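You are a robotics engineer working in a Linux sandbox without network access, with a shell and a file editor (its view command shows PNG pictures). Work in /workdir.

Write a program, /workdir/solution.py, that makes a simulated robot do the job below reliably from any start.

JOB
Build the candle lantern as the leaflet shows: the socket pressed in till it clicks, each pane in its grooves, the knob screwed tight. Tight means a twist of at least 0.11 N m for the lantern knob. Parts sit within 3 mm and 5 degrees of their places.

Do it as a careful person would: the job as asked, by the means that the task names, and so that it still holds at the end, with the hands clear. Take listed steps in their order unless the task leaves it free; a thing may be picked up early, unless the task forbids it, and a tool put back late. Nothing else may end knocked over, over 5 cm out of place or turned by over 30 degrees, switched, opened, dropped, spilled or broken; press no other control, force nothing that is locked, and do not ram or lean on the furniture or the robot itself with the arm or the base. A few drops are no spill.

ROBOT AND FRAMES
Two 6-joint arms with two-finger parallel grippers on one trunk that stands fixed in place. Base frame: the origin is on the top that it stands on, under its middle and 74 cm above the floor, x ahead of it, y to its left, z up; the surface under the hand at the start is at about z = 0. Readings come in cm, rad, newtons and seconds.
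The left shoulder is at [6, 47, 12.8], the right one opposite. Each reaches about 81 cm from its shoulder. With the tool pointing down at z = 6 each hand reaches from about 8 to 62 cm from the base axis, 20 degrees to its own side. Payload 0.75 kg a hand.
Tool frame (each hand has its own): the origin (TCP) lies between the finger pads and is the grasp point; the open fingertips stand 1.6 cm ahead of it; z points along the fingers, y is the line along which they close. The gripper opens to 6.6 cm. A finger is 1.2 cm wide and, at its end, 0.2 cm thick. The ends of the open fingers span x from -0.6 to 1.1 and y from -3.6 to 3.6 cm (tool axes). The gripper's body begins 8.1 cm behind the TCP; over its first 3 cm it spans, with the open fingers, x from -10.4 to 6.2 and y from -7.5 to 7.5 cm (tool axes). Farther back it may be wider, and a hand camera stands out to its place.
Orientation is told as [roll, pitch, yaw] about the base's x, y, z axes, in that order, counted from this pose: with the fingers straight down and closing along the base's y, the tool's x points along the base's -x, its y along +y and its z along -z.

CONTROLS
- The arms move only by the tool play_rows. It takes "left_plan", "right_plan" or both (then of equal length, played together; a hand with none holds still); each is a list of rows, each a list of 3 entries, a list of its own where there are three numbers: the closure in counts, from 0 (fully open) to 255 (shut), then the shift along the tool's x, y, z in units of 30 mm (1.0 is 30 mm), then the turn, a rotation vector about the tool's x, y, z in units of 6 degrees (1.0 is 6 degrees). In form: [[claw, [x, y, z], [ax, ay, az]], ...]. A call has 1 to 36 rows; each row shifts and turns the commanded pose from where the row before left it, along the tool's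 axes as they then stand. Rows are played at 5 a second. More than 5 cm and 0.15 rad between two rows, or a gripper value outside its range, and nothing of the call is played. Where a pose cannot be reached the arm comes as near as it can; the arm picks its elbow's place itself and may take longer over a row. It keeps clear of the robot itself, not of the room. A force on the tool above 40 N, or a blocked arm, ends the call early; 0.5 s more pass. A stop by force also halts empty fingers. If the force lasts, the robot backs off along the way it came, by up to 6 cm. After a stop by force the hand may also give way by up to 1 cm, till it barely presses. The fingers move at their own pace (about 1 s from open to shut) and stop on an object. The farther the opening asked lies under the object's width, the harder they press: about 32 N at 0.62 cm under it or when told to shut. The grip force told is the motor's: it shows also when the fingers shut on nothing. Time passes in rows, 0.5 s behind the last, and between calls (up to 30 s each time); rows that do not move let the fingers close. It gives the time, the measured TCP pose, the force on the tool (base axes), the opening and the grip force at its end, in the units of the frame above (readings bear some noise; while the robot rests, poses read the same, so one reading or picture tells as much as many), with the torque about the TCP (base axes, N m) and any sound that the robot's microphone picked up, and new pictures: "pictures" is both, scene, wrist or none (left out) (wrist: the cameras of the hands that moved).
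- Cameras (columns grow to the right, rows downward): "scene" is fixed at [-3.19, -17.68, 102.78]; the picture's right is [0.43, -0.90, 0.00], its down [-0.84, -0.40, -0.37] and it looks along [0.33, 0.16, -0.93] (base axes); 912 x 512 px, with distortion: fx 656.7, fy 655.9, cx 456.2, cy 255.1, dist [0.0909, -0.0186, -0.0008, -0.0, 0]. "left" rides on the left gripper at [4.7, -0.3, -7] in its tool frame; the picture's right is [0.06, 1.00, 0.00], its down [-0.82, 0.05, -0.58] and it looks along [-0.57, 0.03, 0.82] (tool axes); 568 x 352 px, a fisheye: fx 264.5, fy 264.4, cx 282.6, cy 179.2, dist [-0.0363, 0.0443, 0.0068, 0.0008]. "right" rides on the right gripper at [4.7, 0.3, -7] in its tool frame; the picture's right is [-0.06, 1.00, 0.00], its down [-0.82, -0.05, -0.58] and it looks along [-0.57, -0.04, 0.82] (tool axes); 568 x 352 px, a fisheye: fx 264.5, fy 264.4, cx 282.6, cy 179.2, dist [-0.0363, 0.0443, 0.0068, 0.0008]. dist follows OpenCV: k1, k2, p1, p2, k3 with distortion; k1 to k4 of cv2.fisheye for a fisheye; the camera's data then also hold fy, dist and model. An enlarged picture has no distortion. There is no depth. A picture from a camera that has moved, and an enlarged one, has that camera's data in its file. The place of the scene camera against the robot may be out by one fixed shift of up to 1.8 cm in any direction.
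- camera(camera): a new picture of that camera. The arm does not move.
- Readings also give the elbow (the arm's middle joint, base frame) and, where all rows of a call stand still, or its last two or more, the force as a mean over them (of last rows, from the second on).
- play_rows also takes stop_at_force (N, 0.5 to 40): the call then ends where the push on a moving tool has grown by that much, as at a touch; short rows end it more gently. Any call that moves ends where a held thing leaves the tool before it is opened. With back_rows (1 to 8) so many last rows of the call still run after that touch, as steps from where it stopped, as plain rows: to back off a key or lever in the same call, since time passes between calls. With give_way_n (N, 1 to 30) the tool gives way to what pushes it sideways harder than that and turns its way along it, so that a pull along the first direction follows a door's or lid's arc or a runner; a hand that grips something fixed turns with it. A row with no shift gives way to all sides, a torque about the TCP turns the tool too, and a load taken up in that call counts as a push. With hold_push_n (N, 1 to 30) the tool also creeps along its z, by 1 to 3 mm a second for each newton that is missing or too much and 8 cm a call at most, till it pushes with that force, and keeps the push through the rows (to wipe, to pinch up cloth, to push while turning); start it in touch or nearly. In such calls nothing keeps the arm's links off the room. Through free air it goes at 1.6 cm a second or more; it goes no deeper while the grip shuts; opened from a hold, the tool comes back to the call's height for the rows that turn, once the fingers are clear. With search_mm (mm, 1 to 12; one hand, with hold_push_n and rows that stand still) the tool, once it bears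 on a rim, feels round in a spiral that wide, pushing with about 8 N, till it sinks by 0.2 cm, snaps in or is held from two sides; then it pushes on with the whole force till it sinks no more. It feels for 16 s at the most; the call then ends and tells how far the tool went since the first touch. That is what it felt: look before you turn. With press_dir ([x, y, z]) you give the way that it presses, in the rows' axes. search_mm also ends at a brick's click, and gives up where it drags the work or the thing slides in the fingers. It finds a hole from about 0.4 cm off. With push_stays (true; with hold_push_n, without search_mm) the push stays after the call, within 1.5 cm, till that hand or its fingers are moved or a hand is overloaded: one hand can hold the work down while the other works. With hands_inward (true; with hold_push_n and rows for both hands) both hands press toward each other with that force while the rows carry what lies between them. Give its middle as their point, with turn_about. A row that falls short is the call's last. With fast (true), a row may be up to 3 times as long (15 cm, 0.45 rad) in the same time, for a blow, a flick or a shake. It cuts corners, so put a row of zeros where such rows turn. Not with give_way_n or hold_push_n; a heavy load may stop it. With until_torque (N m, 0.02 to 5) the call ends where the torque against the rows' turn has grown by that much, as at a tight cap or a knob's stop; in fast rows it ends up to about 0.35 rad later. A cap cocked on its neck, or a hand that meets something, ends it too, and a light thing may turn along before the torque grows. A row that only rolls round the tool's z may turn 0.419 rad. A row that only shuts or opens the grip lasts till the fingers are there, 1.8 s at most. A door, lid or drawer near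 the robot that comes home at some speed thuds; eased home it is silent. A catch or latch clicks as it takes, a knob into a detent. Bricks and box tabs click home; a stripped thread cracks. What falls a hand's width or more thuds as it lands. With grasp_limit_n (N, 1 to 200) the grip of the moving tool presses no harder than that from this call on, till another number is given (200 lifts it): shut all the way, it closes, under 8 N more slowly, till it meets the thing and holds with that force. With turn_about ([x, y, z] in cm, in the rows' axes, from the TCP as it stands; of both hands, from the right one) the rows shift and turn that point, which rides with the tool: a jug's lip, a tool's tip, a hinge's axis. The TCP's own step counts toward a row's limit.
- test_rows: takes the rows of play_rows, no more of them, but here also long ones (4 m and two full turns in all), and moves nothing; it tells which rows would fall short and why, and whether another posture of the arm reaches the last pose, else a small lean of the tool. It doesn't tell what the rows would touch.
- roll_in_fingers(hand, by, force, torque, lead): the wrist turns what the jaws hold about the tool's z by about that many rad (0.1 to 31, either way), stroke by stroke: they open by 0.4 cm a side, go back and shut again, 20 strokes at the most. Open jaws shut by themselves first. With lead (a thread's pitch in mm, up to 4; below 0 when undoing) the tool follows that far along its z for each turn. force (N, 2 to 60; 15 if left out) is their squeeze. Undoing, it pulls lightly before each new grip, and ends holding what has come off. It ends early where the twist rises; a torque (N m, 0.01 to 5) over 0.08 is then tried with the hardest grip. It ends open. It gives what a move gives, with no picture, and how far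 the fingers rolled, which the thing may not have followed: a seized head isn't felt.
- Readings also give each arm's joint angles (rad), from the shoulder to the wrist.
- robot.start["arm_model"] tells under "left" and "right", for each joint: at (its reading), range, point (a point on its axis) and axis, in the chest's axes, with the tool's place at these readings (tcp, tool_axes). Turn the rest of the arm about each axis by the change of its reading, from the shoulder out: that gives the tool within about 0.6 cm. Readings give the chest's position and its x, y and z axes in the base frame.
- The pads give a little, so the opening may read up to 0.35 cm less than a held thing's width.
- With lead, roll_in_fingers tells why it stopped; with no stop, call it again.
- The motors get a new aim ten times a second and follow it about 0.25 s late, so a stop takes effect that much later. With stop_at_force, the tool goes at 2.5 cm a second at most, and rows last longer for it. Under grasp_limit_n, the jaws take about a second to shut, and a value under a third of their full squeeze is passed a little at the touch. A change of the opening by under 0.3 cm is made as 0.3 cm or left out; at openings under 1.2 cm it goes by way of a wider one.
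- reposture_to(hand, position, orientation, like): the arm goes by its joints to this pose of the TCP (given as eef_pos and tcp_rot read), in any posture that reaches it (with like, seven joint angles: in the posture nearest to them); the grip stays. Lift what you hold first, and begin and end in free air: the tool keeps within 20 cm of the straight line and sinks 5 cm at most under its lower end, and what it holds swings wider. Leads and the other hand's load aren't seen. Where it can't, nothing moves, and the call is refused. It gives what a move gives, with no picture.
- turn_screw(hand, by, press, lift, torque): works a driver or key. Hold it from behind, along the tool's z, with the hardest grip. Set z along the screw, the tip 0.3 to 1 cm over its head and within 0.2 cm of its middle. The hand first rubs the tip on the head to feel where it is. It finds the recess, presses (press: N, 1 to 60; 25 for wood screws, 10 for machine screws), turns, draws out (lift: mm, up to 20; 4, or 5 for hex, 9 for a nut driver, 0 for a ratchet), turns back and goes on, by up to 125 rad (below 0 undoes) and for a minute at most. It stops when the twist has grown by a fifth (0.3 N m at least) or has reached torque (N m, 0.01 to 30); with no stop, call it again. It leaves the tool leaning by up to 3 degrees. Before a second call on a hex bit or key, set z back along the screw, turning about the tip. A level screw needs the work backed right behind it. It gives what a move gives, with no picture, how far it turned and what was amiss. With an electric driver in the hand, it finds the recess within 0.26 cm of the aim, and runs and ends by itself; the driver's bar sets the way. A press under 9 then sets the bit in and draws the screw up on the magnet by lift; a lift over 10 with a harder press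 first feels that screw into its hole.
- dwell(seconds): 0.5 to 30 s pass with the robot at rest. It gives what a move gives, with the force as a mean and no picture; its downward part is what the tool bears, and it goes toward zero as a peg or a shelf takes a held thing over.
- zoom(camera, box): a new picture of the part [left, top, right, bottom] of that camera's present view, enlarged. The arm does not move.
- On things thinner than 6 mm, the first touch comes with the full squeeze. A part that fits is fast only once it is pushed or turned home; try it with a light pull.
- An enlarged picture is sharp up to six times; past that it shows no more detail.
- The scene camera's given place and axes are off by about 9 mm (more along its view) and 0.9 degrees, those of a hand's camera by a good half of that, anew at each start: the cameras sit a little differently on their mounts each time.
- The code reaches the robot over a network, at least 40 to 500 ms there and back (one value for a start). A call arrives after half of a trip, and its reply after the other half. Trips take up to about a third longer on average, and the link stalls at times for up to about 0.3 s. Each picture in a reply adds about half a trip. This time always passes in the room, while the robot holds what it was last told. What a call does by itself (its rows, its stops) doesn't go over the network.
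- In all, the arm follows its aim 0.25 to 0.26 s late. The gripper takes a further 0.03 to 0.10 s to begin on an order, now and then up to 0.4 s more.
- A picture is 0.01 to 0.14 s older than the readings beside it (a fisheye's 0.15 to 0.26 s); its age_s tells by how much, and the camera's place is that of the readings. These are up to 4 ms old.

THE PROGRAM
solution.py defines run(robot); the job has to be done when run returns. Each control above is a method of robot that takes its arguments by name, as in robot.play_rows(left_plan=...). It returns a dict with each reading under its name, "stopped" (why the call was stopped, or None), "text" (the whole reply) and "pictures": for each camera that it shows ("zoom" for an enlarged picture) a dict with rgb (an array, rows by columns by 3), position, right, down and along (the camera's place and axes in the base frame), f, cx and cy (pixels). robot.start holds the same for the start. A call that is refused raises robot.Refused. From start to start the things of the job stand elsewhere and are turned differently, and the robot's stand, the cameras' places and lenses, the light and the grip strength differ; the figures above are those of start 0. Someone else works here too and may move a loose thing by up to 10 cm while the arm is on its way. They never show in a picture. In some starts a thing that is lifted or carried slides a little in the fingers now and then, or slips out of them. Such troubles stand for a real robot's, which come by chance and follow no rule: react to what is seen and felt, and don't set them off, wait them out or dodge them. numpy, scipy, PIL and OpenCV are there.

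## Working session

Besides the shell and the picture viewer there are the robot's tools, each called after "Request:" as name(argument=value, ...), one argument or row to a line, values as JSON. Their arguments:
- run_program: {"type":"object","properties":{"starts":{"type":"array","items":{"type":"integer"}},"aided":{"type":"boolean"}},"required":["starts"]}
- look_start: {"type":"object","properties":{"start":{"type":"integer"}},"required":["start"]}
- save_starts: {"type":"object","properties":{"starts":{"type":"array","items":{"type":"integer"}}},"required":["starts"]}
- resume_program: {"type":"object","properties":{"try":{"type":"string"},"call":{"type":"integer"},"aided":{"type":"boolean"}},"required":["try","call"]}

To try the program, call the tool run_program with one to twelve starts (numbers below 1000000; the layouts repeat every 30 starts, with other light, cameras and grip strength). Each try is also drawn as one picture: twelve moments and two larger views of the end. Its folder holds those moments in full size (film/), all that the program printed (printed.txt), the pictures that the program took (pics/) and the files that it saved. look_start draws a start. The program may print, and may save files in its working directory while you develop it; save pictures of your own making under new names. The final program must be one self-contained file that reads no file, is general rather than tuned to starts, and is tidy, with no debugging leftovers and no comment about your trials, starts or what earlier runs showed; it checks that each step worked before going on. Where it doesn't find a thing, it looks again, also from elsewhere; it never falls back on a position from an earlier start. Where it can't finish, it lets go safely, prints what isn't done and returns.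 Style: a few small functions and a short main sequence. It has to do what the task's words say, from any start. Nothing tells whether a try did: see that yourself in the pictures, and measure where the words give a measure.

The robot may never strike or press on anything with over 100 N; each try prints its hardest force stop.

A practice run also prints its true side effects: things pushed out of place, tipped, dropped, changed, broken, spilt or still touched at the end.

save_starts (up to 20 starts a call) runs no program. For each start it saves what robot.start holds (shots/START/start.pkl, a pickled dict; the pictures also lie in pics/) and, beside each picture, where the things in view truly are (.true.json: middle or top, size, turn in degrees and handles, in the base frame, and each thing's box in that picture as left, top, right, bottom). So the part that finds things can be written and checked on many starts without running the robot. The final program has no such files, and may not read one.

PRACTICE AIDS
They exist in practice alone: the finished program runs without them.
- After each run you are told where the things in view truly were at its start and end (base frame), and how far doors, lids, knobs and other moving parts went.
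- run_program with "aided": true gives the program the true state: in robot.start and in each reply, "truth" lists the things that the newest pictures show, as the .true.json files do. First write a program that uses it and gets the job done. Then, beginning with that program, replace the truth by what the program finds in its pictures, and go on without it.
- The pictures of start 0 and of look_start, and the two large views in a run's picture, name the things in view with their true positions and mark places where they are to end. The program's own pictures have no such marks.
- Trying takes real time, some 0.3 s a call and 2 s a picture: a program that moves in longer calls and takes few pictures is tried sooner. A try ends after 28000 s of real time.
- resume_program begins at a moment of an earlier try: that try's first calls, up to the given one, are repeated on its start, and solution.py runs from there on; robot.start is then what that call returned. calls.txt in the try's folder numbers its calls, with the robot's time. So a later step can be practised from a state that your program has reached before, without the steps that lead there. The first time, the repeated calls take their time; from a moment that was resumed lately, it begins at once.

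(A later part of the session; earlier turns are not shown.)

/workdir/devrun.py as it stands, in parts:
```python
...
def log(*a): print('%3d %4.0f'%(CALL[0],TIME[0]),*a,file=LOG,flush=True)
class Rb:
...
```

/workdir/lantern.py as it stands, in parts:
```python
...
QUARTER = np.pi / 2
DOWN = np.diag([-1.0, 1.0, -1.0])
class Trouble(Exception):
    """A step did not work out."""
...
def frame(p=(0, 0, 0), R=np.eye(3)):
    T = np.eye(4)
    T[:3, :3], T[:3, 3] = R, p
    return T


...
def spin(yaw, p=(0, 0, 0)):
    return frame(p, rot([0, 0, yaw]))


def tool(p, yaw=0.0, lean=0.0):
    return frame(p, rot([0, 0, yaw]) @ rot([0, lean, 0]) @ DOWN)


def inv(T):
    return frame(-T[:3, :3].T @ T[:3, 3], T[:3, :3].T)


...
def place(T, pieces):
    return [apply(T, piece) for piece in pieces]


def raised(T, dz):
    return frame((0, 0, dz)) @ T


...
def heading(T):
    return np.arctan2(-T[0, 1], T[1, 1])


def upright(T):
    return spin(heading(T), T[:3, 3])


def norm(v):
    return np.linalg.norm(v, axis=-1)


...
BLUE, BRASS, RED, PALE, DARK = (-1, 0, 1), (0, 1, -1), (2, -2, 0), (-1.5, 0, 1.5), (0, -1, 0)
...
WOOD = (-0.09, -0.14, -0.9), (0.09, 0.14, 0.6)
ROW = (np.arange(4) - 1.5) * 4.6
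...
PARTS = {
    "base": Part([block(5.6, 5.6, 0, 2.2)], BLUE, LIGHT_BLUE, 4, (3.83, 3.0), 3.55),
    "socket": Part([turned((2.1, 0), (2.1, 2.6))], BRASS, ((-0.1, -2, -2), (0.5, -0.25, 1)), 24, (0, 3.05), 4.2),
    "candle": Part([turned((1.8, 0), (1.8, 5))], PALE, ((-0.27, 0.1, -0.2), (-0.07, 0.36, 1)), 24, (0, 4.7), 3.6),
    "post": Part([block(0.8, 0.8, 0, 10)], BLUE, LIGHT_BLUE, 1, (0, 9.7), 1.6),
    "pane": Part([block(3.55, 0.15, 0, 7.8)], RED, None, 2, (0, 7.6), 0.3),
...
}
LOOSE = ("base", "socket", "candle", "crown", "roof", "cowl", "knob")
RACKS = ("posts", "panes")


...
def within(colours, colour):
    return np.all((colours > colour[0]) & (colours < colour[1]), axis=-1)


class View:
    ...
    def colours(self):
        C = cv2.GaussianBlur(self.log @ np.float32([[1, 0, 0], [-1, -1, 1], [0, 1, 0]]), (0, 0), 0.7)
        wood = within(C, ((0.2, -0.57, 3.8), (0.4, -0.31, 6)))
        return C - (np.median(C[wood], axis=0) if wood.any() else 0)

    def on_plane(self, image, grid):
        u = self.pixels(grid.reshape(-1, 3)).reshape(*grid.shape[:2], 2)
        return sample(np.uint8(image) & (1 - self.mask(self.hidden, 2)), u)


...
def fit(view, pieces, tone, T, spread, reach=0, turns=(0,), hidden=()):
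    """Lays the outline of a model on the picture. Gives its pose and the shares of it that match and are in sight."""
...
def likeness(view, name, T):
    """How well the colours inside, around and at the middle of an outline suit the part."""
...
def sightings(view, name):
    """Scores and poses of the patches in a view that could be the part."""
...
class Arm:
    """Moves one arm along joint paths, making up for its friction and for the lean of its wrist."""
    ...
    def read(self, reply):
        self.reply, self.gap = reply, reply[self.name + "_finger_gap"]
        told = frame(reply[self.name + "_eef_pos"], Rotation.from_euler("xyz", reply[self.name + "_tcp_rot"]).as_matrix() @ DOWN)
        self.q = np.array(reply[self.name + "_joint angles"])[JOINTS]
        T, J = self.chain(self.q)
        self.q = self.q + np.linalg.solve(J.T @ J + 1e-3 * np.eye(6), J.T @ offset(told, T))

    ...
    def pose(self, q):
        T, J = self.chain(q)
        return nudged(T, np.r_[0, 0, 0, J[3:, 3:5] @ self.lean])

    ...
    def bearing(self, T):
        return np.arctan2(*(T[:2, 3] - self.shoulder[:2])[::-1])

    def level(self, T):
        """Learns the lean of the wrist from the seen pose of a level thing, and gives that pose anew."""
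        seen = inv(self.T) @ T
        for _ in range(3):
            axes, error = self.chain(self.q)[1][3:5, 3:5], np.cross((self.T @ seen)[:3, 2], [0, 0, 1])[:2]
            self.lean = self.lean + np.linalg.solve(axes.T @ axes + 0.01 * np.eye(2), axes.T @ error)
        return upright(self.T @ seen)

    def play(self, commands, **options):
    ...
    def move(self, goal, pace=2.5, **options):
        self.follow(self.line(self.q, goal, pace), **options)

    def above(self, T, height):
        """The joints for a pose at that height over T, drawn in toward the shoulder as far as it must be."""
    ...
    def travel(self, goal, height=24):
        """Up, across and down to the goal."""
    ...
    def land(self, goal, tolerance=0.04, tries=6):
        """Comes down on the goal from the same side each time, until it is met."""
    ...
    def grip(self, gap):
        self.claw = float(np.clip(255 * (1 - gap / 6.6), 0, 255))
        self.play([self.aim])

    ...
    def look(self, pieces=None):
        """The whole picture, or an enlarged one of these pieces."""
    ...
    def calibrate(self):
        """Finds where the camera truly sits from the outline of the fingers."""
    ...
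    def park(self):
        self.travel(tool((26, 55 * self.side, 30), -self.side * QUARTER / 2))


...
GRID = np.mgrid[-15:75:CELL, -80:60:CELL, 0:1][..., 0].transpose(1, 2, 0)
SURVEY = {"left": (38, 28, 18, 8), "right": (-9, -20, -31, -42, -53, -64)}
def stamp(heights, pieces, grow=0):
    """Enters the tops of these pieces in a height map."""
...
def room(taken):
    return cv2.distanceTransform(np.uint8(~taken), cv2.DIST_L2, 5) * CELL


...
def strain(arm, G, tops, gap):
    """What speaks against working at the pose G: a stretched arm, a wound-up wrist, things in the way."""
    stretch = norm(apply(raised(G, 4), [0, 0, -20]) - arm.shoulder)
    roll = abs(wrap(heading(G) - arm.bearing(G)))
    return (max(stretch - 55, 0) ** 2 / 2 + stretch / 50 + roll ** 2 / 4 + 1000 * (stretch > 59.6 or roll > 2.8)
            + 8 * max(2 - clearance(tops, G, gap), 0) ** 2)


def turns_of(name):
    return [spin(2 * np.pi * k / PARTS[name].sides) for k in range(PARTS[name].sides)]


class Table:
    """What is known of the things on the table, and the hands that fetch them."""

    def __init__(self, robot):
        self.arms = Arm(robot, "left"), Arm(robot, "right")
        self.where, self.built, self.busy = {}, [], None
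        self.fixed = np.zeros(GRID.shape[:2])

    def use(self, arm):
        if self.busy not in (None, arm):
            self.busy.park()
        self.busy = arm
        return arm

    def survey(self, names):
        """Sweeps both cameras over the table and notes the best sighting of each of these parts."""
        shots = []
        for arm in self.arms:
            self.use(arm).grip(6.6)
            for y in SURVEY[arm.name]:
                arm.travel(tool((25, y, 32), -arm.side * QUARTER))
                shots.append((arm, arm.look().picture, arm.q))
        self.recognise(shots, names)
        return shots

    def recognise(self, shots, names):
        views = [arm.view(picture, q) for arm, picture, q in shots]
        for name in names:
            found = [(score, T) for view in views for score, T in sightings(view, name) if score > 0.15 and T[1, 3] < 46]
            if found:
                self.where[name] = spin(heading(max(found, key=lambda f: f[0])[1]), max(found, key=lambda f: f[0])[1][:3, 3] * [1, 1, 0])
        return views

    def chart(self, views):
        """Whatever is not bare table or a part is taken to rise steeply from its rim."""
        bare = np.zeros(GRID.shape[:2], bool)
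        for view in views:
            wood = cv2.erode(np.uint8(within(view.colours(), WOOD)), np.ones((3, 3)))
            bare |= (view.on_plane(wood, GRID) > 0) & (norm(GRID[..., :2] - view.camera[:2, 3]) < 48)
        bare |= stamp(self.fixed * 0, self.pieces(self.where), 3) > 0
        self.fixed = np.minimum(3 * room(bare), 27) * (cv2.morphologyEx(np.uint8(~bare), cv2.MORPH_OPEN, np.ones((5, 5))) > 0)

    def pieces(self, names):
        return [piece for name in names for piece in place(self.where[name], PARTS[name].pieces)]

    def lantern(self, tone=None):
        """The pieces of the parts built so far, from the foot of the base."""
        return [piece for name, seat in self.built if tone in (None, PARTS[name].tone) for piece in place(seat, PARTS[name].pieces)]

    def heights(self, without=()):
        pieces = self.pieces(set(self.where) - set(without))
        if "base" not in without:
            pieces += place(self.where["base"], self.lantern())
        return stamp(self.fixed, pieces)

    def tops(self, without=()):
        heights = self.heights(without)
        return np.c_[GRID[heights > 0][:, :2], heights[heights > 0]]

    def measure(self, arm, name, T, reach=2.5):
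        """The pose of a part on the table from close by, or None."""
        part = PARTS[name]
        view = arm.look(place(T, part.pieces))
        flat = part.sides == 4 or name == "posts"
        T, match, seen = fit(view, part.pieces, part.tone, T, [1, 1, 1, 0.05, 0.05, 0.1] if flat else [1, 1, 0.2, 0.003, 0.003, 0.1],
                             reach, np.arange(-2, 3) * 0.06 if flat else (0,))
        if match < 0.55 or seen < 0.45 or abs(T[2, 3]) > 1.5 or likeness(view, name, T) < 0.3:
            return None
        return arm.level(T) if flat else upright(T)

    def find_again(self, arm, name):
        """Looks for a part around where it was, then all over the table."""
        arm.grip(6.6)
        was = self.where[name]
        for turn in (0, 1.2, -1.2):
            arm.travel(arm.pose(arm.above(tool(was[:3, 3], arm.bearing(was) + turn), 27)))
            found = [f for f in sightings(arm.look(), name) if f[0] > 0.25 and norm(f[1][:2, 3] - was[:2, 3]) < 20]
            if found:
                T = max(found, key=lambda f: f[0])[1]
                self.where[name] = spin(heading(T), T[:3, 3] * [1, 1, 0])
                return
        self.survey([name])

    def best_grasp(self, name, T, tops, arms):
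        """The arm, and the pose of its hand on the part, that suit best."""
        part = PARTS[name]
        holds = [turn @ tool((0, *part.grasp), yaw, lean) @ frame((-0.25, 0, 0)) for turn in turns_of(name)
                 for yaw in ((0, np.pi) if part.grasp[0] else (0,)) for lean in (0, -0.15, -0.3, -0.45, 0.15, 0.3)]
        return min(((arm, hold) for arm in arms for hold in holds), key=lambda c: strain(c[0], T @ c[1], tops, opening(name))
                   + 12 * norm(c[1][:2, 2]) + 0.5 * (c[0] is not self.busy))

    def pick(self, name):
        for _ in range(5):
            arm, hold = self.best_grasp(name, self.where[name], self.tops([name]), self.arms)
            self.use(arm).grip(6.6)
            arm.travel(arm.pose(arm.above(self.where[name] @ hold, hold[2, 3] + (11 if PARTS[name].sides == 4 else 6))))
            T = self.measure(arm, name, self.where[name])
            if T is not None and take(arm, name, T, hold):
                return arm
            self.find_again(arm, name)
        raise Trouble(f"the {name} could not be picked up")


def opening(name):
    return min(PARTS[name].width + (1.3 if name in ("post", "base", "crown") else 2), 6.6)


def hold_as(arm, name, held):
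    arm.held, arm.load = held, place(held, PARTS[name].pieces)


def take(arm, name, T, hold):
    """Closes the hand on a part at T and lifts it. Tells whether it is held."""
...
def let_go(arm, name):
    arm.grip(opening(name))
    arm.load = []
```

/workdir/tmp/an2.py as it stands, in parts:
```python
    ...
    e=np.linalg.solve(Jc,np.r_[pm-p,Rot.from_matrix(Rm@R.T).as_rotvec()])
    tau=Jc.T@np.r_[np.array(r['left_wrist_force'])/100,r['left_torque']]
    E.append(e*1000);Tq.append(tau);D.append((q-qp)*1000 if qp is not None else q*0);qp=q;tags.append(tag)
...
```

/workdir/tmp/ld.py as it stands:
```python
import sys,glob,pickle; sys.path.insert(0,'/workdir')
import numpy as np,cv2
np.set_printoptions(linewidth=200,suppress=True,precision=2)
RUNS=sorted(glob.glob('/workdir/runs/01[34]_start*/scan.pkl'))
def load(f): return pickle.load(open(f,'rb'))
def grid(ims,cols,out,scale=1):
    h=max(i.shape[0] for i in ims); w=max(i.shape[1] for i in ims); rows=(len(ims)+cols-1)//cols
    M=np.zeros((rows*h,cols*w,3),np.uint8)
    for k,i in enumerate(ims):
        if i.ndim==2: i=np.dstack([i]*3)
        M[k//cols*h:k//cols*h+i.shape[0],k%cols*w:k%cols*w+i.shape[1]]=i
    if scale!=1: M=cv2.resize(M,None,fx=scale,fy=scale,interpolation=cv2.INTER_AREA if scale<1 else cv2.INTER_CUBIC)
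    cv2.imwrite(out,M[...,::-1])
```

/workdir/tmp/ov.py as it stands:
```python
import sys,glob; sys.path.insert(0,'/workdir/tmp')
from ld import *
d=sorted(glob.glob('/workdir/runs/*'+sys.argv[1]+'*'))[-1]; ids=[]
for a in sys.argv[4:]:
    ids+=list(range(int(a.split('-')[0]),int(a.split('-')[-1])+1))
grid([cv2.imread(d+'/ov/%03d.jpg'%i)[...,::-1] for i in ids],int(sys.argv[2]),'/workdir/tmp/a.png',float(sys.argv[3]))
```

View /workdir/start0/pics/000_scene.png

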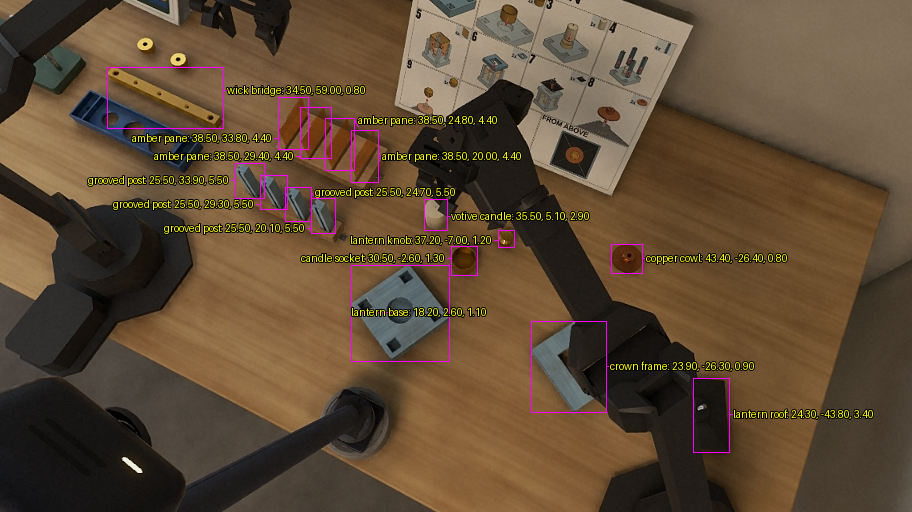

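```bash
cd /workdir
python - <<'E'
s=open('lantern.py').read()
head=s[:s.index('class Table:')]
head=head.replace('''LOOSE = ("base", "socket", "candle", "crown", "roof", "cowl", "knob")
RACKS = ("posts", "panes")
''','''PARTS.update({f"{kind} {k + 1}": PARTS[kind] for kind in ("post", "pane") for k in range(4)})
LOOSE = ("base", "socket", "candle", "crown", "roof", "cowl", "knob")
RACKS = {"posts": block(1.6, 9.2, 0, 2), "panes": block(4.8, 9.2, 0, 2)}

# The leaflet's steps: the part, its seat from the foot of the base, and how far above that it first meets the lantern.
STEPS = ([("socket", frame((0, 0, 1.0)), 1.2), ("candle", frame((0, 0, 1.3)), 2.3)]
         + [(f"post {k + 1}", spin(k * QUARTER) @ frame((4, -4, 0.7)), 1.5) for k in range(4)]
         + [(f"pane {k + 1}", spin(k * QUARTER) @ frame((0, -4, 2.2)), 8.5) for k in range(4)]
         + [("crown", frame((0, 0, 10.0)), 0.8), ("roof", frame((0, 0, 11.2)), 0.6),
            ("cowl", frame((0, 0, 15.65)), 2.35), ("knob", frame((0, 0, 17.25)), 0.75)])
''')
tail='''class Table:
    """What is known of the things on the table, and the hands that fetch them."""

    def __init__(self, robot):
        self.arms = self.left, self.right = Arm(robot, "left"), Arm(robot, "right")
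        self.where, self.built, self.busy, self.site = {}, {}, None, None
        self.fixed = np.zeros(GRID.shape[:2])

    def use(self, arm):
        if self.busy not in (None, arm):
            self.busy.park()
        self.busy = arm
        return arm

    def sweep(self):
        shots = []
        for arm in self.arms:
            self.use(arm).grip(6.6)
            for y in SURVEY[arm.name]:
                arm.travel(tool((25, y, 32), -arm.side * QUARTER))
                shots.append((arm, arm.look().picture, arm.q))
        return shots

    def recognise(self, shots, names):
        """Notes the best sighting of each of these parts."""
        views = [arm.view(picture, q) for arm, picture, q in shots]
        for name in names:
            found = [(score, T) for view in views for score, T in sightings(view, name) if score > 0.15 and T[1, 3] < 46]
            if not found:
                raise Trouble(f"the {name} is not seen")
            self.where[name] = on_table(max(found, key=lambda f: f[0])[1])
        return views

    def chart(self, views):
        """Whatever is not bare table or a part is taken to rise steeply from its rim."""
        bare = np.zeros(GRID.shape[:2], bool)
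        for view in views:
            wood = cv2.erode(np.uint8(within(view.colours(), WOOD)), np.ones((3, 3)))
            bare |= (view.on_plane(wood, GRID) > 0) & (norm(GRID[..., :2] - view.camera[:2, 3]) < 48)
        bare |= stamp(self.fixed * 0, self.pieces(self.where), 3) > 0
        self.fixed = np.minimum(3 * room(bare), 27) * (cv2.morphologyEx(np.uint8(~bare), cv2.MORPH_OPEN, np.ones((5, 5))) > 0)
        for rack, block in RACKS.items():
            T = self.where.pop(rack)
            self.fixed = stamp(self.fixed, place(T, [block]))
            self.where.update({f"{rack[:-1]} {4 - k}": T @ frame((0, y, 0.5)) for k, y in enumerate(ROW)})

    def explore(self):
        self.right.park()
        for arm in self.arms:
            self.use(arm).calibrate()
        shots = self.sweep()
        self.recognise(shots, ("roof", "posts"))
        for arm, name in ((self.right, "roof"), (self.left, "posts")):
            T = self.where[name]
            self.use(arm).travel(arm.pose(arm.above(tool(T[:3, 3], 0 if name in RACKS else arm.bearing(T)), 17)))
            self.measure(arm, name, 5)
        self.chart(self.recognise(shots, LOOSE + tuple(RACKS)))

    def pieces(self, names):
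        return [piece for name in names for piece in place(self.where[name], PARTS[name].pieces)]

    def lantern(self, names=None):
        """The pieces of the parts built so far, from the foot of the base."""
        return [piece for name in (self.built if names is None else names) for piece in place(self.built[name], PARTS[name].pieces)]

    def heights(self, without=()):
        pieces = self.pieces(set(self.where) - set(without))
        return stamp(self.fixed, pieces + (place(self.where["base"], self.lantern()) if self.built else []))

    def tops(self, without=()):
        heights = self.heights(without)
        return np.c_[GRID[heights > 0][:, :2], heights[heights > 0]]

    def measure(self, arm, name, reach=2.5):
        """Looks closely at a part where it is thought to be. Tells whether it is there."""
        part, was = PARTS[name], self.where[name]
        racked = name not in LOOSE and name not in RACKS
        pieces = [np.maximum(piece, (-9, -9, 1.5)) for piece in part.pieces] if racked else part.pieces
        view = arm.look(place(was, pieces))
        flat = part.sides == 4 or name == "posts"
        spread = [1, 1, 1, 0.05, 0.05, 0.1] if flat else [1, 1, 0.3, 0.01, 0.01, 0.05] if racked else [1, 1, 0.2, 0.003, 0.003, 0.003]
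        T, match, seen = fit(view, pieces, part.tone, was, spread, reach, np.arange(-2, 3) * 0.06 if flat else (0,))
        if match < 0.4 or seen < 0.4 or abs(T[2, 3] - was[2, 3]) > 1.5 or (not racked and likeness(view, name, T) < 0.3):
            return False
        self.where[name] = arm.level(T) if flat else upright(T)
        return True

    def find_again(self, arm, name):
        """Looks for a part around where it was, then all over the table."""
        arm.grip(6.6)
        was = self.where[name]
        for turn in (0, 1.2, -1.2):
            arm.travel(arm.pose(arm.above(tool(was[:3, 3], arm.bearing(was) + turn), 27)))
            found = [f for f in sightings(arm.look(), name) if f[0] > 0.25 and norm(f[1][:2, 3] - was[:2, 3]) < 20]
            if found:
                self.where[name] = on_table(max(found, key=lambda f: f[0])[1])
                return
        self.recognise(self.sweep(), [name])

    def best_grasp(self, name, arms):
        """The strain, the arm and the pose of its hand on the part that suit best."""
        part, tops = PARTS[name], self.tops([name])
        holds = [turn @ tool((0, *part.grasp), yaw, lean) @ frame((-0.25, 0, 0)) for turn in turns_of(name)
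                 for yaw in ((0, np.pi) if part.grasp[0] else (QUARTER / 2,) if name == "roof" else (0,))
                 for lean in (0, -0.15, -0.3, -0.45, 0.15, 0.3)]
        return min(((strain(arm, self.where[name] @ hold, tops, opening(name)) + 12 * norm(hold[:2, 2]) + 0.5 * (arm is not self.busy),
                     arm, hold) for arm in arms for hold in holds), key=lambda choice: choice[0])

    def pick(self, name, arm, hold):
        """One try at a part. Where it is not there, it is looked for."""
        self.use(arm).grip(6.6)
        part = PARTS[name]
        side = frame((0, 3 * name.startswith("pane"), 0))
        arm.travel(arm.pose(arm.above(self.where[name] @ hold @ side, hold[2, 3] + (11 if part.sides == 4 else 6))))
        if self.measure(arm, name) and take(arm, name, self.where[name], hold):
            return True
        if name in LOOSE:
            self.find_again(arm, name)
        return False

    def spot(self, name, arms, need, reserved=()):
        """The place that these arms reach best with that much room around it; loose parts count less than fixed things."""
        cost = sum(np.maximum(abs(norm(GRID[..., :2] - arm.shoulder[:2]) - 37) - 6, 0) ** 2 / 40 for arm in arms)
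        for weight, without in ((4, LOOSE), (0.5 if not reserved else 4, [name])):
            taken = self.heights(without) > 0
            for other in list(reserved) + [self.site] * (self.site is not None):
                taken |= norm(GRID - other[:3, 3]) < 10
            cost = cost + weight * np.maximum(need - room(taken), 0)
        cost = cost + norm(GRID - self.where[name][:3, 3]) / 200
        return frame(GRID[np.unravel_index(cost.argmin(), cost.shape)])

    def vacate(self, spot, need, keep):
        for name in LOOSE:
            if name != keep and name in self.where and norm(self.where[name][:2, 3] - spot[:2, 3]) < need + radius(name) - 1.5:
                self.shift(name, self.arms, lambda arm: self.spot(name, [arm], radius(name) + 3.5, [spot]))

    def shift(self, name, arms, target, turns=None):
        """Carries a part to another place on the table."""
        for _ in range(5):
            _, arm, hold = self.best_grasp(name, arms)
            if not self.pick(name, arm, hold):
                continue
            tops, spot = self.tops([name]), target(arm)
            T = min((spot @ turn for turn in turns or turns_of("socket")),
                    key=lambda T: strain(arm, T @ inv(arm.held), tops, opening(name)))
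            arm.travel(raised(T @ inv(arm.held), 2))
            held = holds(arm, name)
            if held:
                arm.move(raised(T @ inv(arm.held), -0.3), 1, trust=0)
                self.where[name] = on_table(arm.T @ arm.held)
            let_go(arm, name)
            arm.move(raised(arm.T, 4))
            if held:
                return
            self.find_again(arm, name)
        raise Trouble(f"the {name} could not be moved")

    def bring(self, name):
        """Gets a part to where the left hand can take it straight from above."""
        for _ in range(3):
            cost, _, hold = self.best_grasp(name, [self.left])
            if name not in LOOSE or (cost < 8 and norm(hold[:2, 2]) < 0.01):
                return hold
            arm = self.best_grasp(name, self.arms)[1]
            dock = self.spot(name, {arm, self.left}, radius(name) + 3)
            self.vacate(dock, radius(name) + 3, name)
            self.shift(name, self.arms, lambda arm: dock)
        raise Trouble(f"the {name} could not be brought over")

    def set_base(self):
        site = self.spot("base", [self.left], 12)
        self.site = site @ spin(self.left.bearing(site) + QUARTER / 2)
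        self.vacate(self.site, 12, "base")
        self.bring("base")
        self.shift("base", [self.left], lambda arm: self.site, turns_of("base"))
        self.built["base"] = np.eye(4)

    def sight(self, arm, reach=0.0):
        """The pose of the lantern as the hand's camera sees it."""
        names = ["roof"] if "roof" in self.built else [name for name in self.built if PARTS[name].tone == BLUE]
        T, pieces = self.where["base"], self.lantern(names)
        hidden = place(arm.T, arm.load) + place(T, self.lantern([name for name in self.built if name in ("candle",) and "crown" not in self.built]))
        view = arm.look(place(T, pieces))
        T, match, seen = fit(view, pieces, PARTS[names[0]].tone, T, [0.5, 0.5, 0.3, 0.02, 0.02, 0.05], reach, hidden=hidden)
        if match < 0.5:
            raise Trouble("the lantern is not seen")
        return arm.level(T)

    def inspect(self, arm, name):
        """Finds how the part truly sits in the hand."""
        part = PARTS[name]
        view = arm.look(place(arm.T, arm.load))
        T, match, seen = fit(view, part.pieces, part.tone, arm.T @ arm.held, [0.2, 0.2, 0.1, 0.02, 0.02, 0.02], 0.6,
                             hidden=place(self.where["base"], self.lantern()) if part.tone in (BLUE, PALE) else ())
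        if match > 0.4:
            hold_as(arm, name, inv(arm.T) @ T)

    def put(self, name, seat, entry):
        arm, part = self.left, PARTS[name]
        if part.sides == 24:
            hold_as(arm, name, arm.held @ spin(QUARTER / 2 - heading(DOWN4 @ arm.held)))
        tops = self.tops()
        turns = turns_of("base" if part.sides == 24 else name)
        seat = min((seat @ turn for turn in turns), key=lambda s: strain(arm, self.where["base"] @ s @ inv(arm.held), tops[:0], 0))

        def goal(height):
            return raised(self.where["base"] @ seat @ inv(arm.held), height)
        arm.travel(goal(entry + 2.5) @ frame((0, 10 if name in ("candle", "crown") else 4, 0)), 27)
        self.inspect(arm, name)
        self.where["base"] = self.sight(arm, 1.5)
        for _ in range(2):
            arm.land(goal(entry + 0.4))
            self.where["base"] = self.sight(arm)
        arm.land(goal(entry + 0.4))
        arm.move(goal(-0.5), 0.5, trust=0)
        return (inv(self.where["base"] @ seat) @ arm.T @ arm.held)[2, 3]


DOWN4 = frame(R=DOWN)


def on_table(T):
    return spin(heading(T), T[:3, 3] * [1, 1, 0])


def radius(name):
    return norm(np.vstack(PARTS[name].pieces)[:, :2]).max()


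'''
tail+=s[s.index('def opening(name):'):].replace('name in ("post", "base", "crown")','PARTS[name].tone == BLUE')
open('lantern.py','w').write(head+tail)
E
cat > solution.py <<'E'
import sys; sys.path.insert(0,'/workdir')
from devrun import *
from lantern import *
def run(robot):
    robot=Rb(robot); t=Table(robot); L,R=t.arms
    t.explore(); t.set_base(); log('site',t.site[:2,3])
    for name,seat,entry in STEPS[:6]:
        save(t,name)
        while not t.pick(name,L,t.bring(name)): pass
        del t.where[name]
        d=t.put(name,seat,entry); log('PUT',name,'depth %.2f'%d)
        if name=='socket':
            for f in (10,20,30):
                L.play([L.aim]*8,hold_push_n=f); L.aim=L.q; log('depth',(inv(t.where['base']@seat)@L.T@L.held)[2,3],L.reply['left_wrist_force'])
        let_go(L,name); L.move(raised(L.T,4)); t.built[name]=seat
        t.sight(L)
    save(t,'end')
E
cat >> devrun.py <<'E'
def save(t,tag):
    rb=t.left.robot
    for a in t.arms: a.robot=None
    pickle.dump(t,open('state_%s.pkl'%tag.replace(' ',''),'wb')); log('SAVED',tag,'call',CALL[0])
    for a in t.arms: a.robot=rb
def restore(robot,run,tag):
    import glob
    t=pickle.load(open(glob.glob('/workdir/runs/%s*/state_%s.pkl'%(run,tag.replace(' ','')))[0],'rb'))
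    for a in t.arms: a.robot=robot
    return t
E
head -12 runs/016_start30/calls.txt | cut -c1-150; tail -2 runs/016_start30/calls.txt | cut -c1-150
```

```text
1 8.0 s play_rows
2 9.0 s play_rows
3 10.4 s play_rows
4 13.8 s play_rows
5 14.1 s zoom
6 15.8 s play_rows
7 21.4 s play_rows
8 23.0 s play_rows
9 28.6 s play_rows
10 29.1 s zoom
11 30.7 s play_rows
12 36.4 s play_rows
155 359.6 s play_rows
156 361.2 s play_rows
```

Request:
run_program(
  starts=[30],
)

```text
start 30: the program ran to its end; ended at 527 s after 239 calls; force stops 0; side effects: none; picture: runs/017_start30/film.png
truly, at the start (base frame, cm): lantern base middle [18.2, 2.6, 1.1], turned 154.0 degrees; votive candle middle [35.5, 5.1, 2.9], turned -1.0 degrees; grooved post middle [25.5, 33.9, 5.5], turned 90.0 degrees; amber pane middle [38.5, 33.8, 4.4], turned 0.0 degrees; grooved post middle [25.5, 29.3, 5.5], turned 90.0 degrees; amber pane middle [38.5, 29.4, 4.4], turned 0.0 degrees; grooved post middle [25.5, 24.7, 5.5], turned 90.0 degrees; amber pane middle [38.5, 24.8, 4.4], turned 0.0 degrees; grooved post middle [25.5, 20.1, 5.5], turned 90.0 degrees; amber pane middle [38.5, 20.0, 4.4], turned 0.0 degrees; crown frame middle [23.9, -26.3, 0.9], turned 60.0 degrees; lantern roof middle [24.3, -43.8, 3.4], turned -69.0 degrees; copper cowl middle [43.4, -26.4, 0.8], turned -65.0 degrees; candle socket middle [30.5, -2.5, 1.3], turned 53.0 degrees; lantern knob middle [37.2, -7.0, 1.2], turned 24.0 degrees; lantern leaflet middle [62.1, 1.4, 13.3], turned -89.0 degrees
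truly, at the end (base frame, cm): lantern base middle [17.1, 4.6, 1.1], turned 151.0 degrees; votive candle middle [17.1, 4.5, 4.3], turned -17.0 degrees; grooved post middle [22.5, 6.2, 6.0], turned 151.0 degrees; amber pane middle [38.5, 33.8, 4.4], turned 0.0 degrees; grooved post middle [15.5, 10.0, 6.0], turned -119.0 degrees; amber pane middle [38.5, 29.4, 4.4], turned 0.0 degrees; grooved post middle [11.6, 3.0, 6.0], turned -29.0 degrees; amber pane middle [38.5, 24.8, 4.4], turned 0.0 degrees; grooved post middle [18.7, -0.8, 6.0], turned 61.0 degrees; amber pane middle [38.5, 20.0, 4.4], turned 0.0 degrees; crown frame middle [23.9, -26.3, 0.9], turned 60.0 degrees; lantern roof middle [24.3, -43.8, 3.4], turned -69.0 degrees; copper cowl middle [43.4, -26.4, 0.8], turned -65.0 degrees; candle socket middle [17.1, 4.6, 2.4], turned 56.0 degrees; lantern knob middle [37.2, -7.0, 1.2], turned 24.0 degrees; lantern leaflet middle [62.1, 1.4, 13.3], turned -89.0 degrees
```

```bash
cd /workdir && sed -n '13,$p' runs/017_start30/log.txt | grep -v ' lean ' | cut -c1-200
```

```text
 43  124 fit#9 measure base p [18.75  2.87  0.02] d [ 0.19 -0.38  0.02] [-0.51 -0.26  0.3 ] match 0.96 seen 0.93 f 522
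 46  130  land left n 2 miss 0.120 dz 0.03
 47  131  push left miss [ 0.02 -0.08 -0.  ] F [-0.5, -1.4, 1.7]
 48  133  grip left 3.48 25.0 [15.15  4.42  2.93]
 51  142  push left miss [-0.07  0.02  0.3 ] F [0.3, 2.0, 4.8]
 53  145 site [17.5  5.5]
 53  145 SAVED socket call 53
 56  154 fit#10 measure socket p [30.9  -2.18 -0.1 ] d [ 0.22 -0.24 -0.1 ] [ 0.02  0.05 -0.  ] match 0.82 seen 1.00 f 895
 58  158  land left n 1 miss 0.033 dz 0.01
 59  160  push left miss [-0.07  0.06  0.04] F [0.8, -1.2, 2.0]
 60  161  grip left 4.11 25.4 [30.88 -2.27  2.71]
 63  169 fit#11 inspect socket p [21.38  6.48  5.06] d [ 0.03 -0.02 -0.02] [ 0.63 -0.15  0.09] match 0.76 seen 0.76 f 728
 64  169 fit#12 sight  p [17.42  5.44 -0.01] d [-0.   -0.06 -0.01] [ 0.32  0.68 -0.04] match 0.97 seen 0.66 f 294
 68  179  land left n 4 miss 0.029 dz 0.00
 69  179 fit#13 sight  p [17.52  5.42 -0.04] d [0.01 0.01 0.01] [-0.03 -0.38 -0.09] match 0.97 seen 0.72 f 295
 75  193  land left n 6 miss 0.065 dz -0.09
 76  193 fit#14 sight  p [17.48  5.4  -0.03] d [-0.01 -0.02  0.02] [-0.12  0.05 -0.05] match 0.97 seen 0.72 f 295
 79  200  land left n 3 miss 0.048 dz 0.12
 80  202  push left miss [ 0.05 -0.18  0.81] F [-2.3, 4.5, 13.6]
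 80  202 PUT socket depth 0.31
 81  205 TEXT play_rows left joints allow a turn about the tool's z of: [2.967, -2.967]
 81  205 depth 0.28609205164442386 [-0.6, 1.0, 11.7]
 82  207 TEXT play_rows left joints allow a turn about the tool's z of: [2.967, -2.967]
 82  207 depth 0.07623525150695576 [-1.2, 4.9, 20.0]
 83  210 TEXT play_rows left joints allow a turn about the tool's z of: [2.967, -2.967]
 83  210 depth 0.046651090897828595 [-2.6, 7.4, 29.8]
 86  212 fit#15 sight  p [17.66  5.   -0.07] d [ 0.17 -0.41 -0.04] [-0.05 -0.15  0.47] match 0.98 seen 0.81 f 286
 86  212 SAVED candle call 86
 89  220 fit#16 measure candle p [35.87  5.49 -0.29] d [-0.09 -0.05 -0.29] [-0.44 -0.38  0.02] match 0.95 seen 1.00 f 894
 93  229  land left n 3 miss 0.088 dz 0.01
 94  230  push left miss [-0.05 -0.04  0.14] F [0.3, -1.5, 2.4]
 95  232  push left miss [-0.09  0.03  0.13] F [0.8, -1.6, 1.8]
 96  233  grip left 3.44 25.1 [35.88  5.33  4.24]
 99  241 fit#17 inspect candle p [27.16  7.74  6.06] d [ 0.04 -0.07 -0.24] [-2.32 -1.01 -0.24] match 0.70 seen 0.71 f 678
100  241 fit#18 sight  p [17.57  5.04 -0.01] d [ 0.08 -0.38  0.01] [0.14 0.34 0.58] match 0.90 seen 0.84 f 222
105  253  land left n 5 miss 0.032 dz -0.01
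106  253 fit#19 sight  p [17.68  5.    0.01] d [ 0.06 -0.03  0.07] [-0.36 -0.2  -0.04] match 0.98 seen 0.62 f 337
109  261  land left n 3 miss 0.024 dz 0.07
110  261 fit#20 sight  p [17.65  5.05  0.01] d [-0.  0.  0.] [-0.14 -0.05  0.05] match 0.97 seen 0.63 f 339
114  270  land left n 4 miss 0.069 dz 0.02
115  272 SOUND heard: snap
115  272  push left miss [ 0.01 -0.05  0.4 ] F [-0.7, 1.4, 7.6]
115  272 PUT candle depth -0.10
118  276 fit#21 sight  p [17.66  5.11 -0.01] d [ 0.02  0.04 -0.02] [ 0.4   0.02 -0.08] match 0.96 seen 0.87 f 364
118  276 SAVED post 1 call 118
121  285 fit#22 measure post 1 p [25.83 34.35  0.47] d [ 0.12  0.13 -0.03] [ 0.09 -0.26  0.28] match 0.80 seen 1.00 f 893
124  291  land left n 2 miss 0.013 dz -0.05
125  293  push left miss [-0.01 -0.01 -0.03] F [0.1, -0.2, 2.0]
126  294  grip left 1.52 25.0 [26.13 34.42 10.11]
130  305 fit#23 inspect post 1 p [19.77  8.67  4.11] d [ 0.1  -0.03 -0.1 ] [-0.56 -0.57  0.4 ] match 0.97 seen 0.36 f 755
131  305 fit#24 sight  p [17.62  5.19  0.01] d [-0.02  0.11  0.  ] [-0.11  0.2  -0.05] match 0.97 seen 0.52 f 523
136  317  land left n 5 miss 0.074 dz 0.02
137  317 fit#25 sight  p [17.62  5.22  0.01] d [-0.05  0.01  0.02] [-0.1  -0.21  0.01] match 0.98 seen 0.57 f 459
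138  320  land left n 1 miss 0.015 dz 0.04
139  320 fit#26 sight  p [17.58  5.23 -0.01] d [ 0.01 -0.01 -0.04] [0.03 0.04 0.04] match 0.95 seen 0.58 f 456
141  324  land left n 2 miss 0.047 dz -0.11
142  327  push left miss [ 0.06 -0.12  0.66] F [-1.0, 0.5, 15.4]
142  327 PUT post 1 depth 0.17
145  330 fit#27 sight  p [17.6   5.24  0.04] d [0.01 0.01 0.05] [-0.64  0.19  0.2 ] match 0.86 seen 0.66 f 510
145  330 SAVED post 2 call 145
148  339 fit#28 measure post 2 p [25.87 29.95  0.46] d [ 0.18  0.33 -0.04] [ 0.8  -0.15  0.19] match 0.83 seen 1.00 f 894
151  346  land left n 2 miss 0.039 dz -0.14
152  347  push left miss [-0.02 -0.05  0.11] F [-0.5, -0.6, 2.2]
153  349  push left miss [-0.09 -0.04  0.06] F [0.3, -0.2, 2.3]
154  350  grip left 1.52 24.8 [26.04 29.96  9.98]
158  364 fit#29 inspect post 2 p [14.18  7.48  4.14] d [ 0.05  0.06 -0.12] [ 0.41 -0.49 -0.19] match 0.97 seen 0.36 f 745
159  364 fit#30 sight  p [17.67  5.27  0.01] d [0.08 0.05 0.02] [ 0.35 -0.13 -0.05] match 0.98 seen 0.33 f 429
163  374  land left n 4 miss 0.066 dz -0.06
164  374 fit#31 sight  p [17.58  5.23 -0.04] d [-0.05  0.04 -0.05] [ 0.2   0.01 -0.1 ] match 0.98 seen 0.38 f 449
166  379  land left n 2 miss 0.034 dz -0.00
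167  379 fit#32 sight  p [17.56  5.16 -0.02] d [-0.03 -0.02  0.  ] [ 0.03  0.05 -0.05] match 0.98 seen 0.38 f 449
168  382  land left n 1 miss 0.039 dz -0.07
169  384  push left miss [ 0.1  -0.16  0.74] F [-0.6, 0.9, 16.9]
169  384 PUT post 2 depth 0.24
172  388 fit#33 sight  p [17.64  5.22 -0.02] d [ 0.08  0.06 -0.  ] [-0.01 -1.01  0.16] match 0.84 seen 0.51 f 517
172  388 SAVED post 3 call 172
176  400 fit#34 measure post 3 p [25.8  25.14  0.46] d [ 0.12  0.12 -0.04] [-0.15  0.49  0.28] match 0.80 seen 1.00 f 887
179  407  land left n 2 miss 0.096 dz 0.06
180  408  push left miss [ 0.05 -0.03 -0.06] F [1.7, -0.7, 2.4]
181  410  grip left 1.52 25.1 [26.03 25.15 10.  ]
184  420 fit#35 inspect post 3 p [15.73  1.67  4.03] d [-0.06 -0.02 -0.11] [0.73 0.01 0.19] match 0.85 seen 0.33 f 747
185  420 fit#36 sight  p [17.47  5.03  0.04] d [-0.09 -0.12  0.06] [0.01 0.71 0.24] match 0.95 seen 0.29 f 339
191  434  land left n 6 miss 0.069 dz 0.03
192  434 fit#37 sight  p [17.61  5.03  0.32] d [-0.04  0.01  0.26] [0.44 0.4  0.49] match 0.79 seen 0.96 f 132
196  443  land left n 4 miss 0.065 dz -0.09
197  443 fit#38 sight  p [17.68  4.94  0.35] d [-0.02  0.    0.  ] [-0.1   0.11  0.1 ] match 0.86 seen 0.97 f 132
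200  450  land left n 3 miss 0.037 dz -0.04
201  452  push left miss [ 0.02 -0.05  0.31] F [0.1, -0.1, 12.3]
201  452 PUT post 3 depth -0.19
204  456 fit#39 sight  p [17.81  4.95  0.07] d [ 0.11 -0.01 -0.29] [-0.23 -0.35 -0.4 ] match 0.82 seen 0.70 f 304
204  456 SAVED post 4 call 204
207  465 fit#40 measure post 4 p [26.03 20.62  0.45] d [ 0.36  0.21 -0.05] [ 0.09 -0.35  0.03] match 0.77 seen 1.00 f 898
209  469  land left n 1 miss 0.038 dz -0.29
210  471  push left miss [0.06 0.06 0.27] F [0.9, 0.0, 2.3]
211  472  push left miss [-0.    0.11  0.26] F [0.5, 0.2, 2.6]
212  474  grip left 1.52 25.0 [26.3  20.71 10.07]
215  481 fit#41 inspect post 4 p [20.88  2.96  4.61] d [-0.14 -0.03 -0.07] [-0.24  1.13  0.28] match 0.90 seen 0.33 f 755
216  481 fit#42 sight  p [17.73  5.09  0.08] d [ 0.02  0.13 -0.29] [-0.31  1.26 -0.4 ] match 0.79 seen 0.34 f 342
222  496  land left n 6 miss 0.050 dz 0.23
223  496 fit#43 sight  p [18.06  5.06  0.28] d [ 0.01 -0.11  0.27] [ 0.07 -1.47  0.27] match 0.76 seen 0.97 f 132
228  507  land left n 5 miss 0.026 dz -0.06
229  507 fit#44 sight  p [17.72  5.03  0.32] d [-0.01 -0.01 -0.01] [-0.03  0.22  0.1 ] match 0.73 seen 0.97 f 132
235  521  land left n 6 miss 0.011 dz 0.06
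236  523  push left miss [ 0.04 -0.11  0.35] F [0.1, -3.0, 12.0]
236  523 PUT post 4 depth -0.16
239  526 fit#45 sight  p [17.81  5.07  0.27] d [ 0.04  0.04 -0.04] [ 0.04 -0.26 -0.02] match 0.71 seen 1.00 f 197
239  526 SAVED end call 239
```

```bash
cd /workdir
python tmp/ov.py 017 5 0.5 11 13 15 17 19 23 24 26 31 35 37 39 42 44 45
```

```text
(no output)
```

View /workdir/tmp/a.png

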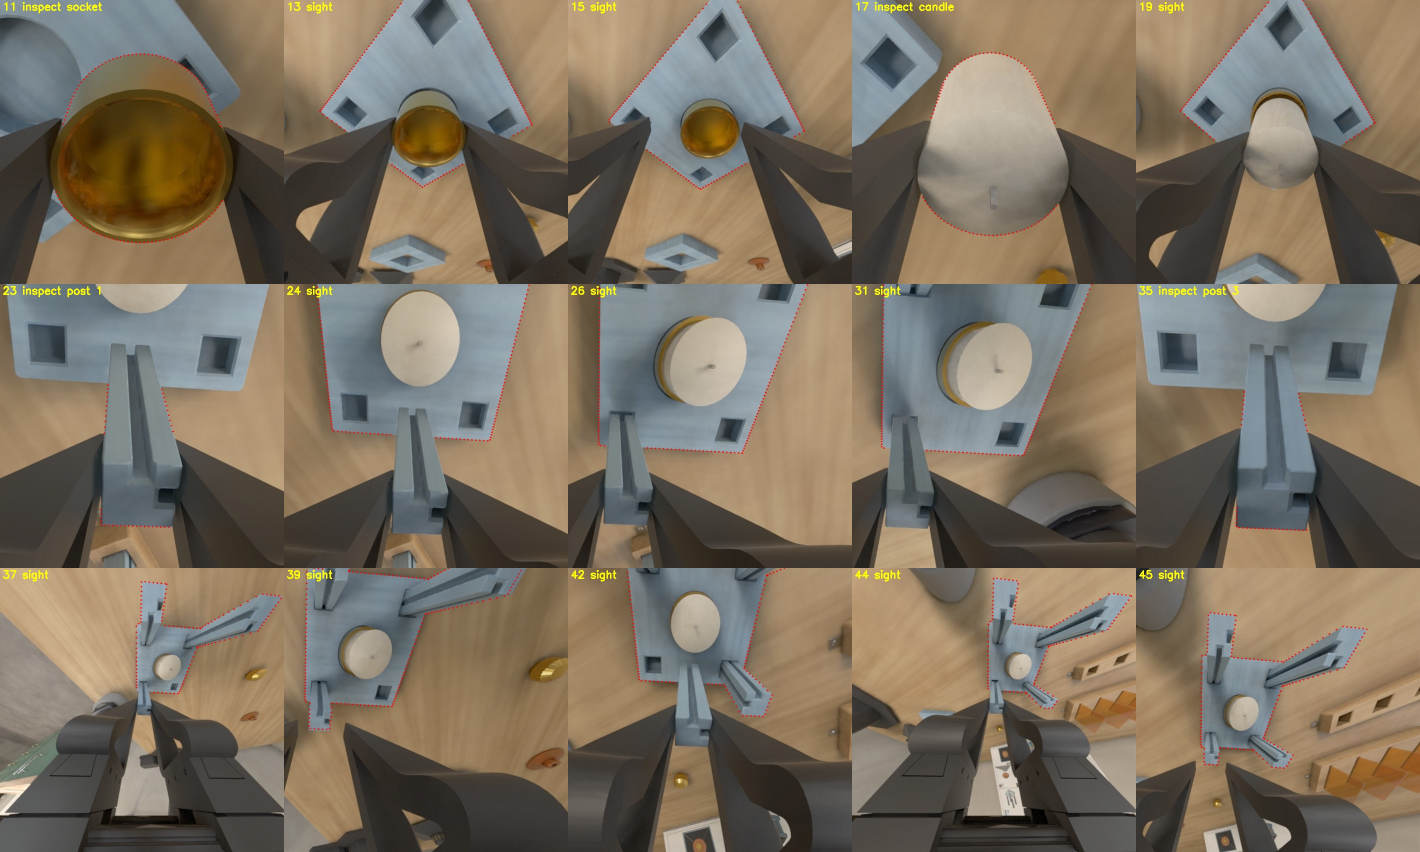

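```bash
cd /workdir && sed -n '53p;80p;86p;115p' runs/017_start30/calls.txt; cat > solution.py <<'E'
import sys; sys.path.insert(0,'/workdir')
from devrun import *
from lantern import *
def run(robot):
    robot=Rb(robot); t=restore(robot,'017','candle'); L,R=t.arms
    print(list(robot.start.keys()))
    def shot(n):
        v=L.look(place(t.where['base'],[block(2.4,2.4,2,4)])); cv2.imwrite(n,v.picture['rgb'][...,::-1])
    shot('before.png')
    L.grip(0); G=t.where['base']@upright(inv(t.where['base'])@L.T@frame(R=DOWN)); G=tool(t.where['base'][:3,3]+[0,0,1.4+1.6],heading(L.T))@frame((-.25,0,0))
    L.land(raised(G,3),.1); L.move(raised(G,.3),1)
    for f in (4,8,12,16,22,30):
        L.play([L.aim]*5,hold_push_n=f); L.aim=L.q; log(f,'z',(inv(G)@L.T)[:3,3],L.reply['left_wrist_force'])
    print(L.reply['text'])
    L.move(raised(G,4)); L.grip(6.6); t.where['base']=t.sight(L); shot('after.png')
E
```

```text
53 145.3 s play_rows
80 202.2 s play_rows
86 212.6 s zoom
115 272.5 s play_rows
```

Request:
resume_program(
  try="017_start30",
  call=86,
)

```text
start 30: the program ran to its end; ended at 238 s after 14 calls; force stops 0; side effects: lantern cup is still touched; picture: runs/018_start30/film.png
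truly, at the start (base frame, cm): lantern base middle [18.2, 2.6, 1.1], turned 154.0 degrees; votive candle middle [35.5, 5.1, 2.9], turned -1.0 degrees; grooved post middle [25.5, 33.9, 5.5], turned 90.0 degrees; amber pane middle [38.5, 33.8, 4.4], turned 0.0 degrees; grooved post middle [25.5, 29.3, 5.5], turned 90.0 degrees; amber pane middle [38.5, 29.4, 4.4], turned 0.0 degrees; grooved post middle [25.5, 24.7, 5.5], turned 90.0 degrees; amber pane middle [38.5, 24.8, 4.4], turned 0.0 degrees; grooved post middle [25.5, 20.1, 5.5], turned 90.0 degrees; amber pane middle [38.5, 20.0, 4.4], turned 0.0 degrees; crown frame middle [23.9, -26.3, 0.9], turned 60.0 degrees; lantern roof middle [24.3, -43.8, 3.4], turned -69.0 degrees; copper cowl middle [43.4, -26.4, 0.8], turned -65.0 degrees; candle socket middle [30.5, -2.5, 1.3], turned 53.0 degrees; lantern knob middle [37.2, -7.0, 1.2], turned 24.0 degrees; lantern leaflet middle [62.1, 1.4, 13.3], turned -89.0 degrees
truly, at the end (base frame, cm): lantern base middle [16.9, 5.4, 1.2], turned 155.0 degrees; votive candle middle [35.5, 5.1, 2.9], turned -1.0 degrees; grooved post middle [25.5, 33.9, 5.5], turned 90.0 degrees; amber pane middle [38.5, 33.8, 4.4], turned 0.0 degrees; grooved post middle [25.5, 29.3, 5.5], turned 90.0 degrees; amber pane middle [38.5, 29.4, 4.4], turned 0.0 degrees; grooved post middle [25.5, 24.7, 5.5], turned 90.0 degrees; amber pane middle [38.5, 24.8, 4.4], turned 0.0 degrees; grooved post middle [25.5, 20.1, 5.5], turned 90.0 degrees; amber pane middle [38.5, 20.0, 4.4], turned 0.0 degrees; crown frame middle [23.9, -26.3, 0.9], turned 60.0 degrees; lantern roof middle [24.3, -43.8, 3.4], turned -69.0 degrees; copper cowl middle [43.4, -26.4, 0.8], turned -65.0 degrees; candle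 socket middle [16.9, 5.4, 2.4], turned 60.0 degrees; lantern knob middle [37.2, -7.0, 1.2], turned 24.0 degrees; lantern leaflet middle [62.1, 1.4, 13.3], turned -89.0 degrees
['stopped', 'text', 'time', 'left_eef_pos', 'left_tcp_rot', 'left_wrist_force', 'left_torque', 'left_finger_gap', 'left_finger_force', 'left_joint angles', 'left_elbow', 'right_eef_pos', 'right_tcp_rot', 'right_wrist_force', 'right_torque', 'right_finger_gap', 'right_finger_force', 'right_joint angles', 'right_elbow', 'chest position', 'chest axes', '1.08 times; it has an f, cx and cy of its own', 'pictures', 'arm_model']
time: 229.8
left_eef_pos: [17.64, 4.89, 3.04]
left_tcp_rot: [0.016, 0.014, -1.303]
left_wrist_force: [-3.8, 8.5, 33.2]
left_mean force: [-3.11, 9.27, 30.92]
left_torque: [0.49, 0.18, -0.02]
left_finger_gap: 0.0
left_finger_force: 13.1
left_joint angles: [1.307, 0.426, 0.0, 1.656, -0.017, 1.075, 0.012]
left_elbow: [10.6, 29.79, 37.72]
right_eef_pos: [26.01, -55.24, 30.18]
right_tcp_rot: [-0.018, 0.04, 0.776]
right_wrist_force: [-0.4, -0.8, -0.3]
right_mean force: [0.06, 0.3, -0.04]
right_torque: [0.01, -0.04, 0.0]
right_finger_gap: 6.59
right_finger_force: 0.1
right_joint angles: [-0.349, -0.438, 0.0, 1.752, -0.045, 1.829, -1.14]
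right_elbow: [-0.92, -44.5, 42.5]
left joints allow a turn about the tool's z of: [2.967, -2.967]
chest position: [0.0, -0.0, 12.8]
chest axes: [[1.0, 0.0, 0.0002], [0.0, 1.0, 0.0001], [-0.0002, -0.0001, 1.0]]
```

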